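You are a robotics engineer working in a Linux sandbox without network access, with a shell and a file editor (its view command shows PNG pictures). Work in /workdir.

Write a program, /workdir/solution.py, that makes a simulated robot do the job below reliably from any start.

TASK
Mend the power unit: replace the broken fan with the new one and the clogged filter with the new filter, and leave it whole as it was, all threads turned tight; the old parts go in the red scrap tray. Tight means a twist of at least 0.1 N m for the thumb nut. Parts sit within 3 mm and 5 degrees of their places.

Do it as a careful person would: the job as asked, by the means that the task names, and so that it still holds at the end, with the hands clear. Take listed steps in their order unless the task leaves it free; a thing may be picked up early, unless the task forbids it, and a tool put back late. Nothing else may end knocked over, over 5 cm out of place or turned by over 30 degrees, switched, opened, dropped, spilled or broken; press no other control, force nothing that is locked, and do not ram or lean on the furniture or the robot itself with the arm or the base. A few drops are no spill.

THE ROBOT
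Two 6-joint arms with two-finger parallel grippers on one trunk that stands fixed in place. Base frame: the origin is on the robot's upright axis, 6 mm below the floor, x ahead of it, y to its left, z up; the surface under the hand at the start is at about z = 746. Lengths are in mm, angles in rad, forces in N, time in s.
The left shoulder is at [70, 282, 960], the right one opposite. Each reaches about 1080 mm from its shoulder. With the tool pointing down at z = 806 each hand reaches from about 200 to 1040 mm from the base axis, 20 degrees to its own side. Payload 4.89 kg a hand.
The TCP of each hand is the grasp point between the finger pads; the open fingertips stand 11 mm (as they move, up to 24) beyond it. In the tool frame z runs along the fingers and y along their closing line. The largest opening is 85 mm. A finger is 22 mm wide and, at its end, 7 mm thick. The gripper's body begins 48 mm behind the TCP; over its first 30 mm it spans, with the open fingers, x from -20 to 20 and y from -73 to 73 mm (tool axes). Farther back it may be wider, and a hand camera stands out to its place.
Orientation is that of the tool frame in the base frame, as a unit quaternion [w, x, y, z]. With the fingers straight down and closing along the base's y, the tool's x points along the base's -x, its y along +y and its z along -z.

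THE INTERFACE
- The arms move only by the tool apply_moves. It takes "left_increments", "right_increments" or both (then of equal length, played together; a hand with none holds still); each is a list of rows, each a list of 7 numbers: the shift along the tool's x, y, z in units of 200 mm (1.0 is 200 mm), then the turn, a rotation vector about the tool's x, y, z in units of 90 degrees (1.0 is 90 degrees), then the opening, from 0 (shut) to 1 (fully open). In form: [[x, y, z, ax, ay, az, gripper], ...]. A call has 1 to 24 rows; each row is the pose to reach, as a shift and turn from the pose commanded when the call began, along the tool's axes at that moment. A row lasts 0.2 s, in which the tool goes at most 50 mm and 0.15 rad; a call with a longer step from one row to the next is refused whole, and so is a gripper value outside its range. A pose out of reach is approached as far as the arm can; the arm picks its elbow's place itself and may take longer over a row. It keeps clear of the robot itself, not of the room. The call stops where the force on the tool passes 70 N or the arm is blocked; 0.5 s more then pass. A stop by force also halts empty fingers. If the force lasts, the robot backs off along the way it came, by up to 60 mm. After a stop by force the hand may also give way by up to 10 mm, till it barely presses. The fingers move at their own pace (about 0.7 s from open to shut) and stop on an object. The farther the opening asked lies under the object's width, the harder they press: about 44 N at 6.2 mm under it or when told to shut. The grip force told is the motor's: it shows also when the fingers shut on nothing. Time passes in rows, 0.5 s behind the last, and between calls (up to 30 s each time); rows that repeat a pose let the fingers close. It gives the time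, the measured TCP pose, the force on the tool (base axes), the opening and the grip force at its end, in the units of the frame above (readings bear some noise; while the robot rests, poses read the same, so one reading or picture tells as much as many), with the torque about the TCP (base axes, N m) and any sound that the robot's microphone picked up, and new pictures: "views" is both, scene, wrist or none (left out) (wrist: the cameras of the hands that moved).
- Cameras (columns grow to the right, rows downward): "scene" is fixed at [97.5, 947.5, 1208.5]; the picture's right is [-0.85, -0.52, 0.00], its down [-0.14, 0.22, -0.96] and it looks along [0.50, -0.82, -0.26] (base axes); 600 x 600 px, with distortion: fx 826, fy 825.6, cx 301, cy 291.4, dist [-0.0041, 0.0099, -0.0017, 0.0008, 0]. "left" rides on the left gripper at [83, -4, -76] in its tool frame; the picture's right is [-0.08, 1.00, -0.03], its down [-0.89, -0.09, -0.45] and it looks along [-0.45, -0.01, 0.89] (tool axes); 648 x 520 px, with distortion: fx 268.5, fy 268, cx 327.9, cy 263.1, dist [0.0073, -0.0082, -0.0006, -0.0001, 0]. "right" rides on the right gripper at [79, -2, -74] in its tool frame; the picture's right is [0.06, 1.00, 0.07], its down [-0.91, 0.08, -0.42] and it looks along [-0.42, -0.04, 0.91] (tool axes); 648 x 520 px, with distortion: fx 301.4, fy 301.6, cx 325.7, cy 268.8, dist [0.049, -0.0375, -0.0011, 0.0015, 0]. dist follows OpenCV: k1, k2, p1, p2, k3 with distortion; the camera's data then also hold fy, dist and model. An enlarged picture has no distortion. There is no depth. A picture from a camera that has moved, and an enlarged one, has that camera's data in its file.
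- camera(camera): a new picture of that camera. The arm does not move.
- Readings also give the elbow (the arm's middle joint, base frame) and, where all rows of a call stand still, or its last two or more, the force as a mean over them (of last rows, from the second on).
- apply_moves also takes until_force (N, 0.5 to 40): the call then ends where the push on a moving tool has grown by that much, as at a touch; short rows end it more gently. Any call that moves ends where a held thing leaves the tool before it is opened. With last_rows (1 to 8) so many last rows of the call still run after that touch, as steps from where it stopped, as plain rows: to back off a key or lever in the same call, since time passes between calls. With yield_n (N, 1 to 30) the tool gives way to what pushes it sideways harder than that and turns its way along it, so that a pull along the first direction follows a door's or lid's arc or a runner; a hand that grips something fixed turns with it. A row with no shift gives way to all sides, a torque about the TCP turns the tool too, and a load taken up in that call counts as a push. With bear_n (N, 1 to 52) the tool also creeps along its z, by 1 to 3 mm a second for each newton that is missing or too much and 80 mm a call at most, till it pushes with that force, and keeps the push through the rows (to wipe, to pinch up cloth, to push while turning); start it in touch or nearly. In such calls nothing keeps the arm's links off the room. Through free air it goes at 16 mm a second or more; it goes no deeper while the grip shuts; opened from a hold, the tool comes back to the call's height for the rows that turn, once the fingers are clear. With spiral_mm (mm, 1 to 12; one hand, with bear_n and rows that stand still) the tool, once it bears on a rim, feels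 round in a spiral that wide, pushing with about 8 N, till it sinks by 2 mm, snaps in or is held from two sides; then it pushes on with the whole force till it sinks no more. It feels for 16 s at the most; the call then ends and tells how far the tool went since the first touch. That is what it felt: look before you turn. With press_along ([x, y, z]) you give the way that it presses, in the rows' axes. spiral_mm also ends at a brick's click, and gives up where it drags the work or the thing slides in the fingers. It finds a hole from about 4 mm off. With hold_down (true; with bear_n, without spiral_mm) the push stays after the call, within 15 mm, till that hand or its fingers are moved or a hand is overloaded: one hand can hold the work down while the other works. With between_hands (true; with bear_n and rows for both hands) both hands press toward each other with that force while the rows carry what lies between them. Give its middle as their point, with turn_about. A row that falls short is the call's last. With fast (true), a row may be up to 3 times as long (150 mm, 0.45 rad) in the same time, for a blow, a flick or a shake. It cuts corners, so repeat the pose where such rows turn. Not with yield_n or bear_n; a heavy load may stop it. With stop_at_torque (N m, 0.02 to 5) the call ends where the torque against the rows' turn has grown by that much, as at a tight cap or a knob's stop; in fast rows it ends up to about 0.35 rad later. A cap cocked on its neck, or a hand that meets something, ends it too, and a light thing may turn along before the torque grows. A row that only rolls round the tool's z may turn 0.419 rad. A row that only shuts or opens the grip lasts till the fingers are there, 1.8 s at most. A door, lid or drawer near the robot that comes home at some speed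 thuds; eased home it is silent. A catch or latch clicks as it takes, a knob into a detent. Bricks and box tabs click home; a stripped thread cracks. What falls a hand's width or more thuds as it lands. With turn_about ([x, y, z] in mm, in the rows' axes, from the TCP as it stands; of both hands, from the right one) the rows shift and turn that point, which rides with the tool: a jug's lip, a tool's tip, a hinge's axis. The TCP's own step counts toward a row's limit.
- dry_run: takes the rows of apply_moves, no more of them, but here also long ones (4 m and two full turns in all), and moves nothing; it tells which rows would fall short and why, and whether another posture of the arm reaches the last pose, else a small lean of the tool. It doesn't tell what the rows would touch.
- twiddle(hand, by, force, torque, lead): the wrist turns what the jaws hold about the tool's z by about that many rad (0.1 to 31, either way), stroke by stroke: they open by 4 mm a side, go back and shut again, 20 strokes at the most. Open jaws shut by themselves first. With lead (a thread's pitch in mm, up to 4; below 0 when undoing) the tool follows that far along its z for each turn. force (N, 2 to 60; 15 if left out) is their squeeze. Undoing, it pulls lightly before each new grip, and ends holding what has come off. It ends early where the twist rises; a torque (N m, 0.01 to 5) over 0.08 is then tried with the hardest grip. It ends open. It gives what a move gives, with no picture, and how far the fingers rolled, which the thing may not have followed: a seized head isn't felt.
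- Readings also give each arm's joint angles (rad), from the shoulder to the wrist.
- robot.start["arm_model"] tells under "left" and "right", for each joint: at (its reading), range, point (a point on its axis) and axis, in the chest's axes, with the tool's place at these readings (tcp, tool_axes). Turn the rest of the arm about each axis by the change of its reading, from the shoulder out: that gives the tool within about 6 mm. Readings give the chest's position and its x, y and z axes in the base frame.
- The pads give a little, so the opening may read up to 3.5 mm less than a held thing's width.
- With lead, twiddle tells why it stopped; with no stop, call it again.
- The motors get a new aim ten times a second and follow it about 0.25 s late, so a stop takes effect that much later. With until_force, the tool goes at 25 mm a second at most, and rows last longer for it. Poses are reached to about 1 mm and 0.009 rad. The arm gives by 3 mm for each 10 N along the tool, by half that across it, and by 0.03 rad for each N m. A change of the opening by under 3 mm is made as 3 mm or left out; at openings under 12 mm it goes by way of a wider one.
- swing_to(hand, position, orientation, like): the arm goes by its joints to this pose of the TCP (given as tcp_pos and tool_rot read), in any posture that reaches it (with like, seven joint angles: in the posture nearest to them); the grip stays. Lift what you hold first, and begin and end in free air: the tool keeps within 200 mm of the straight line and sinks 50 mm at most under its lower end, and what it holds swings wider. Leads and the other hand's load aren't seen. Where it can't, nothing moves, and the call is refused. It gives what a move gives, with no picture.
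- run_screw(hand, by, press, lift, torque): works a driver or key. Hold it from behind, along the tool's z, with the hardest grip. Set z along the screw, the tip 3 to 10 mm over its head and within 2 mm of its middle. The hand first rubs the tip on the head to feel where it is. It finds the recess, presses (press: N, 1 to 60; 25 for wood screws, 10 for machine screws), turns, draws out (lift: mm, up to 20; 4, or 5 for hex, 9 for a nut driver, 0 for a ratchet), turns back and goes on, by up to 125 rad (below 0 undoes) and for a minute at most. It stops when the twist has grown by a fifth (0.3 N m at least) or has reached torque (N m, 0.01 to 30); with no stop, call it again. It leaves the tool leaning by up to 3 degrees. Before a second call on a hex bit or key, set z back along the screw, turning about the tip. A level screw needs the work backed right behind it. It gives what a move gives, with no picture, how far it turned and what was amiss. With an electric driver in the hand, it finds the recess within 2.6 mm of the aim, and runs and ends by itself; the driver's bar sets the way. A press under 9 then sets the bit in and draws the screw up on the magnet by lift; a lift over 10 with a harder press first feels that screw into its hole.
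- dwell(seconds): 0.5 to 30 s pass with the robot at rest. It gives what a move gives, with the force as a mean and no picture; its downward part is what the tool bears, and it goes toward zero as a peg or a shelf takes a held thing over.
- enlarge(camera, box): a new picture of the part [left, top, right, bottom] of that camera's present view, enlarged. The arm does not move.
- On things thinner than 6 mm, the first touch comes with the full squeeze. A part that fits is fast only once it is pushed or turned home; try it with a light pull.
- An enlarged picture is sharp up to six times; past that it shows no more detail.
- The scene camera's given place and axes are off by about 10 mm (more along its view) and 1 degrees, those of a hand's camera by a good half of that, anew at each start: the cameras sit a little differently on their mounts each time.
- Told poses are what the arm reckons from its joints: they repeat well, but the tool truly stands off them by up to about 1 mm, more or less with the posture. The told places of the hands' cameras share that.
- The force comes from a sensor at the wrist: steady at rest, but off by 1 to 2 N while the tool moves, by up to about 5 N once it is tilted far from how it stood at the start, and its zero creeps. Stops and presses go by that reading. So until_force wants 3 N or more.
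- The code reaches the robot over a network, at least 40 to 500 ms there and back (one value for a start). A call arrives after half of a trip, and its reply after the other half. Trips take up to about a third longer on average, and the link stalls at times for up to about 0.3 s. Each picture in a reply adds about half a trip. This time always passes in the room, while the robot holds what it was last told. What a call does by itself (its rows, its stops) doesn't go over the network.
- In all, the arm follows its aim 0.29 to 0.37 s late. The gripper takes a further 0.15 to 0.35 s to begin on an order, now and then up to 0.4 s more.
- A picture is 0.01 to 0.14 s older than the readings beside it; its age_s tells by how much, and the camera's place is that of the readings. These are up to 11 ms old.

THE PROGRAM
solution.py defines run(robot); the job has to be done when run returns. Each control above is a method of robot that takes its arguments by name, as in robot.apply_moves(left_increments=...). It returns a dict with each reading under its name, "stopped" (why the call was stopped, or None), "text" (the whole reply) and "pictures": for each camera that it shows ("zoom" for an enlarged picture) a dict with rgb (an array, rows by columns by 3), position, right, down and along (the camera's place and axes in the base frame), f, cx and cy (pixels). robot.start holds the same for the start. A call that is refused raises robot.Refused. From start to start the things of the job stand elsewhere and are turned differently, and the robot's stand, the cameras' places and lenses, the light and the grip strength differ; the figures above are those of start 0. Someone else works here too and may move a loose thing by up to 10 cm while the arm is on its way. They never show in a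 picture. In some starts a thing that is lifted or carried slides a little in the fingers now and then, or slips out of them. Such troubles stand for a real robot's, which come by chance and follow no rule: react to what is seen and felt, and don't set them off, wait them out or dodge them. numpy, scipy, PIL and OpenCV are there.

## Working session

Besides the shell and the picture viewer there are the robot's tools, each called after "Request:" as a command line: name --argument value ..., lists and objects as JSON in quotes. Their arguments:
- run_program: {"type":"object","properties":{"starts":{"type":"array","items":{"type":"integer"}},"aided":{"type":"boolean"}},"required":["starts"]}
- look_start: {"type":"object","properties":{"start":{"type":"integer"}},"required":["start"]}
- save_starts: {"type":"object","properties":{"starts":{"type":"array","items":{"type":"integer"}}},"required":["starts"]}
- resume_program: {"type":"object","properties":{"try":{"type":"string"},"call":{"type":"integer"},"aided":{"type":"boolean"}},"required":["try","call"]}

Start 0 reads:
clock: 0.0
left_tcp_pos: [672.8, 328.1, 1027.7]
left_tool_rot: [0.0, 0.001, 1.0, 0.0]
left_contact_force: [0.3, -0.2, 0.2]
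left_torque: [0.03, 0.05, 0.0]
left_grip_width: 85.2
left_grip_force: 0.0
left_joint angles: [-0.068, 0.298, 0.0, 1.52, 1.819, 1.571, -0.07]
left_elbow: [185.0, 422.1, 1365.9]
right_tcp_pos: [576.1, -203.9, 1024.5]
right_tool_rot: [0.0, 0.0, 1.0, 0.0]
right_contact_force: [0.1, -0.2, -0.2]
right_torque: [0.03, 0.0, -0.01]
right_grip_width: 85.2
right_grip_force: 0.0
right_joint angles: [0.155, 0.161, 0.0, 1.703, 1.864, 1.571, 0.155]
right_elbow: [126.1, -403.0, 1380.0]
chest position: [-0.1, 0.0, 960.0]
chest axes: [[1.0, 0.0, 0.0], [0.0, 1.0, 0.0], [0.0, 0.0, 1.0]]
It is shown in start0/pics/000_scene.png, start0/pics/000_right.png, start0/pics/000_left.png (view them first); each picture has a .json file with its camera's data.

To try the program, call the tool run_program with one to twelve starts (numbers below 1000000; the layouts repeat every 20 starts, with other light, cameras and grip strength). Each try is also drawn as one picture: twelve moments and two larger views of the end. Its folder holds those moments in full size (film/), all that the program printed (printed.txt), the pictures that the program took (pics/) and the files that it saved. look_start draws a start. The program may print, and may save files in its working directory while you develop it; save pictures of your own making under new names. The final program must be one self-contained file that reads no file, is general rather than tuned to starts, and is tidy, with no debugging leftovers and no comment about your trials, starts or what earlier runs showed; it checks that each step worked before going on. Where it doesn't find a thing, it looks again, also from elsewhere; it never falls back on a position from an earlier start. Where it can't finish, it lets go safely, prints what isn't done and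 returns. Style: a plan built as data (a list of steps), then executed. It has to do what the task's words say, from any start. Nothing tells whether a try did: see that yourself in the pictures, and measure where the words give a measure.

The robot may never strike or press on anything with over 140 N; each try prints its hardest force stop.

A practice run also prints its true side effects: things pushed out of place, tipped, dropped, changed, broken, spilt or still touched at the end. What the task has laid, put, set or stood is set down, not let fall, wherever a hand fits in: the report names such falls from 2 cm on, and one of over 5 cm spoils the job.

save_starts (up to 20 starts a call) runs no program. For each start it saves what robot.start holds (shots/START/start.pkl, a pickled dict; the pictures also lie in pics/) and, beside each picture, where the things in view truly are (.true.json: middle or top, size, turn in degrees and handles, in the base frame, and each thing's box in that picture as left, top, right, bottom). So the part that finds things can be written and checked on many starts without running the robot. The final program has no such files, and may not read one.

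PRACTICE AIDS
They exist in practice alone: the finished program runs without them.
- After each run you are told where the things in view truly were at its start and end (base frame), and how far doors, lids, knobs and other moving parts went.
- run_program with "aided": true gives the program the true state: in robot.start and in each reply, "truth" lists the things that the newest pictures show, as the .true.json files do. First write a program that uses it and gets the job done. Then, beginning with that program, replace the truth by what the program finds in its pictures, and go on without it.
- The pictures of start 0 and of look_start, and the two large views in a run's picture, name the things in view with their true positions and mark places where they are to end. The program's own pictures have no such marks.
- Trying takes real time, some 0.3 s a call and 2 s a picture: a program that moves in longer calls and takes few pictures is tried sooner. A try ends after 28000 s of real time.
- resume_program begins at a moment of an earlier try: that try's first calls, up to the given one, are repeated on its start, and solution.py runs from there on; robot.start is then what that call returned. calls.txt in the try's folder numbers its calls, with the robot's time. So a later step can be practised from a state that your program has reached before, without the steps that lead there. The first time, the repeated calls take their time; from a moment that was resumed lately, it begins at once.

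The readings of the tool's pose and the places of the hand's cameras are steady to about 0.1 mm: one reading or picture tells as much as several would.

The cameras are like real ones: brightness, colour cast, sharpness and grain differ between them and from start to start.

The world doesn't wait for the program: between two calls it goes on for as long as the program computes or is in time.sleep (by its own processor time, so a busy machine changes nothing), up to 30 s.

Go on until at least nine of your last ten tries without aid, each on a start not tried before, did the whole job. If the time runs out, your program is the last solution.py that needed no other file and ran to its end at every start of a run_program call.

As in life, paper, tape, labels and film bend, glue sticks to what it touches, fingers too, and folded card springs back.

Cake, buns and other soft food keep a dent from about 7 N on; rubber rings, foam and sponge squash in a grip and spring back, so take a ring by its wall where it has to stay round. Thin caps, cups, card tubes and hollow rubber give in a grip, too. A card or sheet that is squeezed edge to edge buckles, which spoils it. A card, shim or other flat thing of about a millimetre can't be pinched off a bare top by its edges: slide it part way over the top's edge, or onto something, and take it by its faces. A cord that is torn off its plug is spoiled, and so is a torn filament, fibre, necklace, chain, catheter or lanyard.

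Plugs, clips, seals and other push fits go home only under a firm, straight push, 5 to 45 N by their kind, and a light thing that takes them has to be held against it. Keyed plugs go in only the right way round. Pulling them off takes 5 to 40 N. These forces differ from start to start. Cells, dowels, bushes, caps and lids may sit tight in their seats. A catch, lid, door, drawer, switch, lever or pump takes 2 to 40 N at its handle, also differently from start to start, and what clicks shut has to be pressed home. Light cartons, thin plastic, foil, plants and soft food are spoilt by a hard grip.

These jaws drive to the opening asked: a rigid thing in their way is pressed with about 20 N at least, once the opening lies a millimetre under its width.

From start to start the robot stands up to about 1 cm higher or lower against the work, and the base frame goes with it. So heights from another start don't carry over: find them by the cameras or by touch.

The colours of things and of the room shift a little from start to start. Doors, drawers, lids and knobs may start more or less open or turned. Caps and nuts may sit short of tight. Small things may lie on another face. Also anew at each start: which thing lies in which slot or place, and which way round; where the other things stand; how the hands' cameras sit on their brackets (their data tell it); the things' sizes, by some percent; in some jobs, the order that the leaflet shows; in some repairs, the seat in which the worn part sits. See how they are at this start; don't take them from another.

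```bash
cd /workdir; ls -laR . | head -50; cat start0/pics/*.json; nproc; python3 -c "import cv2, scipy, numpy; print(cv2.__version__, scipy.__version__, numpy.__version__)"
```

```text
.:
total 16
drwxr-xr-x  4 agent agent 4096 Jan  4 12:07 .
drwxr-xr-x 22 root  root  4096 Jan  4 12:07 ..
drwxr-xr-x  2 agent agent 4096 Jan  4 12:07 pics
drwxr-xr-x  3 agent agent 4096 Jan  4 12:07 start0

./pics:
total 8
drwxr-xr-x 2 agent agent 4096 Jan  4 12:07 .
drwxr-xr-x 4 agent agent 4096 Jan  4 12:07 ..

./start0:
total 12
drwxr-xr-x 3 agent agent 4096 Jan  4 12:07 .
drwxr-xr-x 4 agent agent 4096 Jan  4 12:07 ..
drwxr-xr-x 2 agent agent 4096 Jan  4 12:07 pics

./start0/pics:
total 1272
drwxr-xr-x 2 agent agent   4096 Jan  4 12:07 .
drwxr-xr-x 3 agent agent   4096 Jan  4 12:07 ..
-rw-r--r-- 1 agent agent    277 Jan  1  1970 000_left.json
-rw-r--r-- 1 agent agent 392328 Jan  1  1970 000_left.png
-rw-r--r-- 1 agent agent    275 Jan  1  1970 000_right.json
-rw-r--r-- 1 agent agent 450882 Jan  1  1970 000_right.png
-rw-r--r-- 1 agent agent    273 Jan  1  1970 000_scene.json
-rw-r--r-- 1 agent agent 432068 Jan  1  1970 000_scene.png
{"position": [589.2, 324.7, 1103.5], "right": [0.0819, 0.9963, 0.0257], "down": [0.8902, -0.0847, 0.4476], "along": [0.4482, -0.0137, -0.8938], "f": 268.5, "cx": 327.9, "cy": 263.1, "fy": 268.0, "dist": [0.0073, -0.0082, -0.0006, -0.0001, 0], "model": "radial", "age_s": 0.116}{"position": [496.9, -205.5, 1098.4], "right": [-0.0595, 0.9956, -0.0727], "down": [0.9056, 0.0844, 0.4156], "along": [0.42, -0.0411, -0.9066], "f": 301.4, "cx": 325.7, "cy": 268.8, "fy": 301.6, "dist": [0.049, -0.0375, -0.0011, 0.0015, 0], "model": "radial", "age_s": 0.112}{"position": [97.5, 947.5, 1208.5], "right": [-0.8529, -0.5221, 0.0], "down": [-0.137, 0.2238, -0.9649], "along":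 [0.5038, -0.823, -0.2624], "f": 826.0, "cx": 301.0, "cy": 291.4, "fy": 825.6, "dist": [-0.0041, 0.0099, -0.0017, 0.0008, 0], "model": "radial", "age_s": 0.109}2
4.12.0 1.16.1 2.3.5
```

View /workdir/start0/pics/000_scene.png

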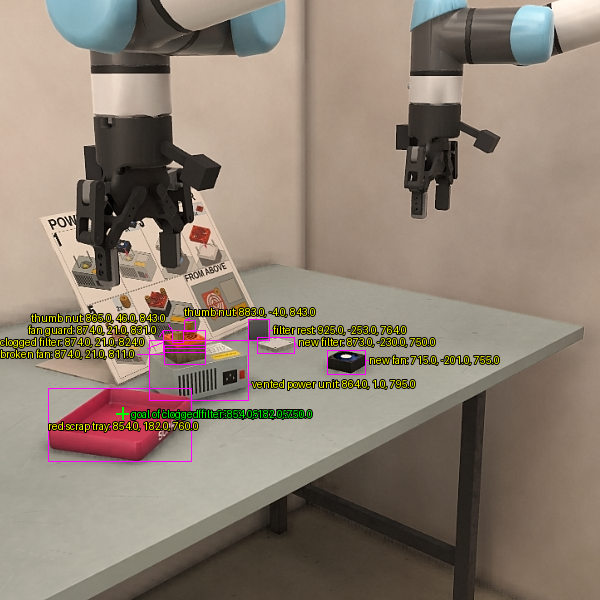

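View /workdir/start0/pics/000_right.png

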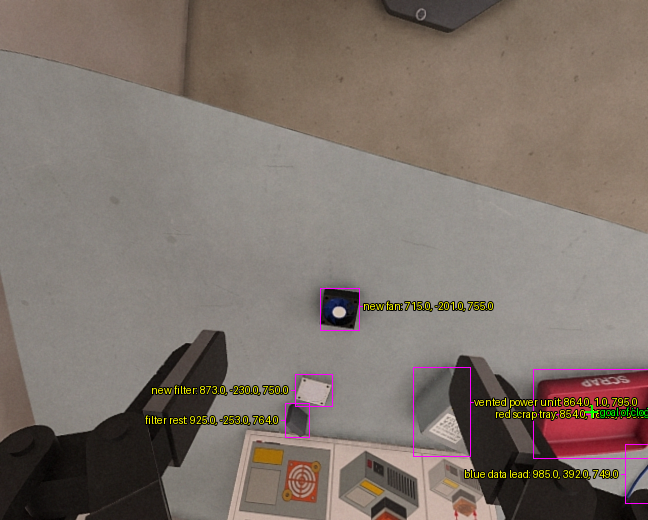

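View /workdir/start0/pics/000_left.png

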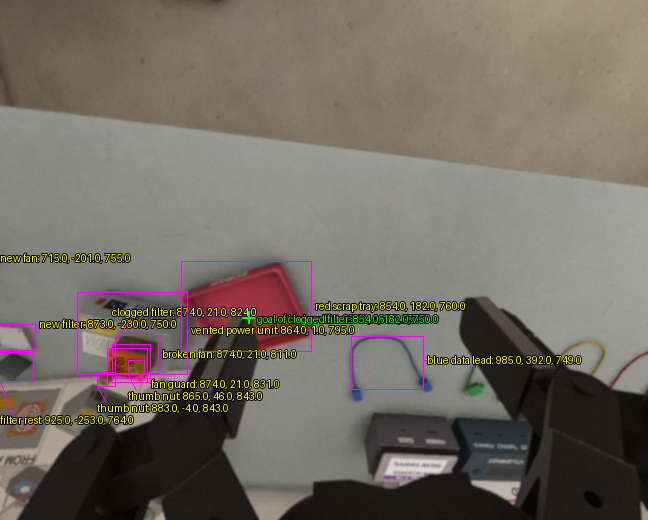

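Request:
save_starts --starts '[0,1,2,3,4,5,6,7,8,9,10,11,12,13,14,15,16,17,18,19]'

```text
shots/0: start.pkl, pics/000_scene.true.json, pics/000_right.true.json, pics/000_left.true.json
shots/1: start.pkl, pics/000_scene.true.json, pics/000_right.true.json, pics/000_left.true.json
shots/2: start.pkl, pics/000_scene.true.json, pics/000_right.true.json, pics/000_left.true.json
shots/3: start.pkl, pics/000_scene.true.json, pics/000_right.true.json, pics/000_left.true.json
shots/4: start.pkl, pics/000_scene.true.json, pics/000_right.true.json, pics/000_left.true.json
shots/5: start.pkl, pics/000_scene.true.json, pics/000_right.true.json, pics/000_left.true.json
shots/6: start.pkl, pics/000_scene.true.json, pics/000_right.true.json, pics/000_left.true.json
shots/7: start.pkl, pics/000_scene.true.json, pics/000_right.true.json, pics/000_left.true.json
shots/8: start.pkl, pics/000_scene.true.json, pics/000_right.true.json, pics/000_left.true.json
shots/9: start.pkl, pics/000_scene.true.json, pics/000_right.true.json, pics/000_left.true.json
shots/10: start.pkl, pics/000_scene.true.json, pics/000_right.true.json, pics/000_left.true.json
shots/11: start.pkl, pics/000_scene.true.json, pics/000_right.true.json, pics/000_left.true.json
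shots/12: start.pkl, pics/000_scene.true.json, pics/000_right.true.json, pics/000_left.true.json
shots/13: start.pkl, pics/000_scene.true.json, pics/000_right.true.json, pics/000_left.true.json
shots/14: start.pkl, pics/000_scene.true.json, pics/000_right.true.json, pics/000_left.true.json
shots/15: start.pkl, pics/000_scene.true.json, pics/000_right.true.json, pics/000_left.true.json
shots/16: start.pkl, pics/000_scene.true.json, pics/000_right.true.json, pics/000_left.true.json
shots/17: start.pkl, pics/000_scene.true.json, pics/000_right.true.json, pics/000_left.true.json
shots/18: start.pkl, pics/000_scene.true.json, pics/000_right.true.json, pics/000_left.true.json
shots/19: start.pkl, pics/000_scene.true.json, pics/000_right.true.json, pics/000_left.true.json
```

```bash
cd /workdir; ls shots/0 shots/0/pics; cat shots/0/pics/000_scene.true.json; echo; cat shots/0/pics/000_left.true.json; python3 -c "
import pickle
d=pickle.load(open('shots/0/start.pkl','rb'))
for k,v in d.items():
    if k=='pictures':
        for c,p in v.items(): print(c,{a:(b if a!='rgb' else b.shape) for a,b in p.items()})
    else: print(k,v)
"
```

```text
shots/0:
pics
start.pkl

shots/0/pics:
000_left.json
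000_left.png
000_left.true.json
000_right.json
000_right.png
000_right.true.json
000_scene.json
000_scene.png
000_scene.true.json
{"time_s": 0.0, "things": [{"name": "new fan", "centre": [715.0, -201.0, 755.0], "size": [47.0, 47.0, 19.0], "yaw": -3.0, "tilt": 0, "foot_top_z": [746.0, 765.0], "box": [327, 350, 365, 374]}, {"name": "new filter", "centre": [873.0, -230.0, 750.0], "size": [47.0, 47.0, 7.0], "yaw": -102.0, "tilt": 0, "foot_top_z": [746.0, 754.0], "box": [257, 337, 294, 353]}, {"name": "fan guard", "centre": [874.0, 21.0, 831.0], "size": [47.0, 47.0, 7.0], "yaw": -115.0, "tilt": 0, "foot_top_z": [827.0, 835.0], "box": [163, 330, 205, 348]}, {"name": "thumb nut", "centre": [865.0, 46.0, 843.0], "size": [15.0, 15.0, 14.0], "yaw": 31.0, "tilt": 0, "foot_top_z": [836.0, 850.0], "box": [172, 330, 183, 342]}, {"name": "thumb nut", "centre": [883.0, -4.0, 843.0], "size": [15.0, 15.0, 14.0], "yaw": 118.0, "tilt": 0, "foot_top_z": [836.0, 850.0], "box": [184, 320, 195, 331]}, {"name": "broken fan", "centre": [874.0, 21.0, 811.0], "size": [47.0, 47.0, 19.0], "yaw": -115.0, "tilt": 0, "foot_top_z": [801.0, 820.0], "box": [164, 345, 205, 364]}, {"name": "clogged filter", "centre": [874.0, 21.0, 824.0], "size": [47.0, 47.0, 7.0], "yaw": -115.0, "tilt": 0, "foot_top_z": [820.0, 827.0], "box": [163, 340, 205, 352]}, {"name": "red scrap tray", "top": [854.0, 182.0, 750.0], "size": [145.0, 122.0], "yaw": 104.0}, {"name": "red scrap tray", "centre": [854.0, 182.0, 760.0], "size": [158.0, 135.0, 28.0], "yaw": -76.0, "tilt": 0, "foot_top_z": [746.0, 774.0], "box": [48, 388, 191, 461]}, {"name": "blue data lead", "centre": [985.0, 392.0, 749.0], "corners": [[948.0, 425.0, 748.0], [951.0, 347.0, 748.0], [1059.0, 342.0, 751.0], [1047.0, 470.0, 751.0]], "top_z": 751.0}, {"name": "vented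 power unit", "centre": [864.0, 1.0, 795.0], "size": [123.0, 88.0, 97.0], "yaw": -115.0, "tilt": 0, "foot_top_z": [746.0, 843.0], "box": [149, 340, 248, 400]}, {"name": "filter rest", "centre": [925.0, -253.0, 764.0], "size": [36.0, 36.0, 11.0], "yaw": 143.0, "tilt": 90, "foot_top_z": [746.0, 782.0], "box": [248, 319, 269, 340]}]}
{"time_s": 0.0, "things": [{"name": "new fan", "centre": [715.0, -201.0, 755.0], "size": [47.0, 47.0, 19.0], "yaw": -3.0, "tilt": 0, "foot_top_z": [746.0, 765.0], "box": [-10, 257, -5, 265]}, {"name": "new filter", "centre": [873.0, -230.0, 750.0], "size": [47.0, 47.0, 7.0], "yaw": -102.0, "tilt": 0, "foot_top_z": [746.0, 754.0], "box": [-8, 324, 35, 350]}, {"name": "fan guard", "centre": [874.0, 21.0, 831.0], "size": [47.0, 47.0, 7.0], "yaw": -115.0, "tilt": 0, "foot_top_z": [827.0, 835.0], "box": [107, 348, 147, 382]}, {"name": "thumb nut", "centre": [865.0, 46.0, 843.0], "size": [15.0, 15.0, 14.0], "yaw": 31.0, "tilt": 0, "foot_top_z": [836.0, 850.0], "box": [128, 360, 144, 374]}, {"name": "thumb nut", "centre": [883.0, -4.0, 843.0], "size": [15.0, 15.0, 14.0], "yaw": 118.0, "tilt": 0, "foot_top_z": [836.0, 850.0], "box": [97, 372, 115, 386]}, {"name": "broken fan", "centre": [874.0, 21.0, 811.0], "size": [47.0, 47.0, 19.0], "yaw": -115.0, "tilt": 0, "foot_top_z": [801.0, 820.0], "box": [115, 335, 158, 373]}, {"name": "clogged filter", "centre": [874.0, 21.0, 824.0], "size": [47.0, 47.0, 7.0], "yaw": -115.0, "tilt": 0, "foot_top_z": [820.0, 827.0], "box": [112, 344, 150, 378]}, {"name": "red scrap tray", "top": [854.0, 182.0, 750.0], "size": [145.0, 122.0], "yaw": 104.0}, {"name": "red scrap tray", "centre": [854.0, 182.0, 760.0], "size": [158.0, 135.0, 28.0], "yaw": -76.0, "tilt": 0, "foot_top_z": [746.0, 774.0], "box": [181, 261, 311, 351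]}, {"name": "blue data lead", "centre": [985.0, 392.0, 749.0], "corners": [[948.0, 425.0, 748.0], [951.0, 347.0, 748.0], [1059.0, 342.0, 751.0], [1047.0, 470.0, 751.0]], "top_z": 751.0, "box": [351, 336, 423, 389]}, {"name": "vented power unit", "centre": [864.0, 1.0, 795.0], "size": [123.0, 88.0, 97.0], "yaw": -115.0, "tilt": 0, "foot_top_z": [746.0, 843.0], "box": [77, 292, 187, 374]}, {"name": "filter rest", "centre": [925.0, -253.0, 764.0], "size": [36.0, 36.0, 11.0], "yaw": 143.0, "tilt": 90, "foot_top_z": [746.0, 782.0], "box": [-9, 352, 33, 381]}]}stopped None
text clock: 0.0
left_tcp_pos: [672.8, 328.1, 1027.7]
left_tool_rot: [0.0, 0.001, 1.0, 0.0]
left_contact_force: [0.3, -0.2, 0.2]
left_torque: [0.03, 0.05, 0.0]
left_grip_width: 85.2
left_grip_force: 0.0
left_joint angles: [-0.068, 0.298, 0.0, 1.52, 1.819, 1.571, -0.07]
left_elbow: [185.0, 422.1, 1365.9]
right_tcp_pos: [576.1, -203.9, 1024.5]
right_tool_rot: [0.0, 0.0, 1.0, 0.0]
right_contact_force: [0.1, -0.2, -0.2]
right_torque: [0.03, 0.0, -0.01]
right_grip_width: 85.2
right_grip_force: 0.0
right_joint angles: [0.155, 0.161, 0.0, 1.703, 1.864, 1.571, 0.155]
right_elbow: [126.1, -403.0, 1380.0]
chest position: [-0.1, 0.0, 960.0]
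chest axes: [[1.0, 0.0, 0.0], [0.0, 1.0, 0.0], [0.0, 0.0, 1.0]]
clock 0.0
left_tcp_pos [672.8, 328.1, 1027.7]
left_tool_rot [0.0, 0.001, 1.0, 0.0]
left_contact_force [0.3, -0.2, 0.2]
left_torque [0.03, 0.05, 0.0]
left_grip_width 85.2
left_grip_force 0.0
left_joint angles [-0.068, 0.298, 0.0, 1.52, 1.819, 1.571, -0.07]
left_elbow [185.0, 422.1, 1365.9]
right_tcp_pos [576.1, -203.9, 1024.5]
right_tool_rot [0.0, 0.0, 1.0, 0.0]
right_contact_force [0.1, -0.2, -0.2]
right_torque [0.03, 0.0, -0.01]
right_grip_width 85.2
right_grip_force 0.0
right_joint angles [0.155, 0.161, 0.0, 1.703, 1.864, 1.571, 0.155]
right_elbow [126.1, -403.0, 1380.0]
chest position [-0.1, 0.0, 960.0]
chest axes [[1.0, 0.0, 0.0], [0.0, 1.0, 0.0], [0.0, 0.0, 1.0]]
scene {'position': array([  97.5,  947.5, 1208.5]), 'right': array([-0.8529, -0.5221,  0.    ]), 'down': array([-0.137 ,  0.2238, -0.9649]), 'along': array([ 0.5038, -0.823 , -0.2624]), 'f': 826.0, 'cx': 301.0, 'cy': 291.4, 'fy': 825.6, 'dist': array([-0.0041,  0.0099, -0.0017,  0.0008,  0.    ]), 'model': 'radial', 'age_s': 0.109, 'rgb': (600, 600, 3)}
right {'position': array([ 496.9, -205.5, 1098.4]), 'right': array([-0.0595,  0.9956, -0.0727]), 'down': array([0.9056, 0.0844, 0.4156]), 'along': array([ 0.42  , -0.0411, -0.9066]), 'f': 301.4, 'cx': 325.7, 'cy': 268.8, 'fy': 301.6, 'dist': array([ 0.049 , -0.0375, -0.0011,  0.0015,  0.    ]), 'model': 'radial', 'age_s': 0.112, 'rgb': (520, 648, 3)}
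left {'position': array([ 589.2,  324.7, 1103.5]), 'right': array([0.0819, 0.9963, 0.0257]), 'down': array([ 0.8902, -0.0847,  0.4476]), 'along': array([ 0.4482, -0.0137, -0.8938]), 'f': 268.5, 'cx': 327.9, 'cy': 263.1, 'fy': 268.0, 'dist': array([ 0.0073, -0.0082, -0.0006, -0.0001,  0.    ]), 'model': 'radial', 'age_s': 0.116, 'rgb': (520, 648, 3)}
arm_model {'left': {'at': [-0.06894, 0.29897, 0.00017, 1.52053, 1.81916, 1.57097, -0.06999], 'range': [[-2.96706, 2.96706], [-1.65806, 1.95477], [0.0, 0.0], [0.03491, 2.86234], [-1.15192, 4.76475], [-2.96706, 2.96706], [-3.05433, 3.05433]], 'point': [[60.0, 420.0, 0.0], [69.5, 282.3, 0.0], [69.5, 282.3, 0.0], [185.3, 421.6, 406.2], [564.4, 447.8, 309.7], [573.1, 321.1, 309.7], [672.9, 328.0, 209.7]], 'axis': [[0.0, 0.0, -1.0], [-0.0688, 0.9976, 0.0], [0.0, 0.0, 0.0], [-0.0688, 0.9976, 0.0], [0.0688, -0.9976, 0.0], [0.9976, 0.0688, -0.0003], [0.0003, -0.0002, 1.0]], 'slides': [False, False, False, False, False, False, False], 'tcp': [672.8, 328.0, 67.6], 'tool_axes': [[-1.0, 0.0011, 0.0003], [0.0011, 1.0, 0.0002], [-0.0003, 0.0002, -1.0]]}, 'right': {'at': [0.15516, 0.16057, 0.0, 1.70292, 1.86401, 1.57097, 0.15499], 'range': [[-2.96706, 2.96706], [-1.65806, 1.95477], [0.0, 0.0], [0.03491, 2.86234], [-1.15192, 4.76475], [-2.96706, 2.96706], [-3.05433, 3.05433]], 'point': [[60.0, -420.0, 0.0], [38.7, -283.7, 0.0], [38.7, -283.7, 0.0], [126.1, -402.6, 419.5], [496.9, -344.6, 306.4], [477.3, -219.1, 306.4], [576.1, -203.7, 206.4]], 'axis': [[0.0, 0.0, 1.0], [-0.1545, 0.988, 0.0], [0.0, 0.0, 0.0], [-0.1545, 0.988, 0.0], [0.1545, -0.988, 0.0], [-0.988, -0.1545, -0.0005], [0.0005, -0.0001, -1.0]], 'slides': [False, False, False, False, False, False, False], 'tcp': [576.2, -203.7, 64.4], 'tool_axes': [[-1.0, 0.0, -0.0005], [0.0, 1.0,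 -0.0001], [0.0005, -0.0001, -1.0]]}}
```

```bash
cd /workdir; python3 -c "
from PIL import Image
import numpy as np
for cam in ['scene']:
  for g in range(2):
    ims=[Image.open(f'shots/{i}/pics/000_{cam}.png').convert('RGB').resize((450,450)) for i in range(g*10,g*10+10)]
    W=Image.new('RGB',(450*4,450*3))
    for i,im in enumerate(ims): W.paste(im,((i%4)*450,(i//4)*450))
    W.save(f'/tmp/m_{cam}{g}.png')
"
```

```text
(no output)
```

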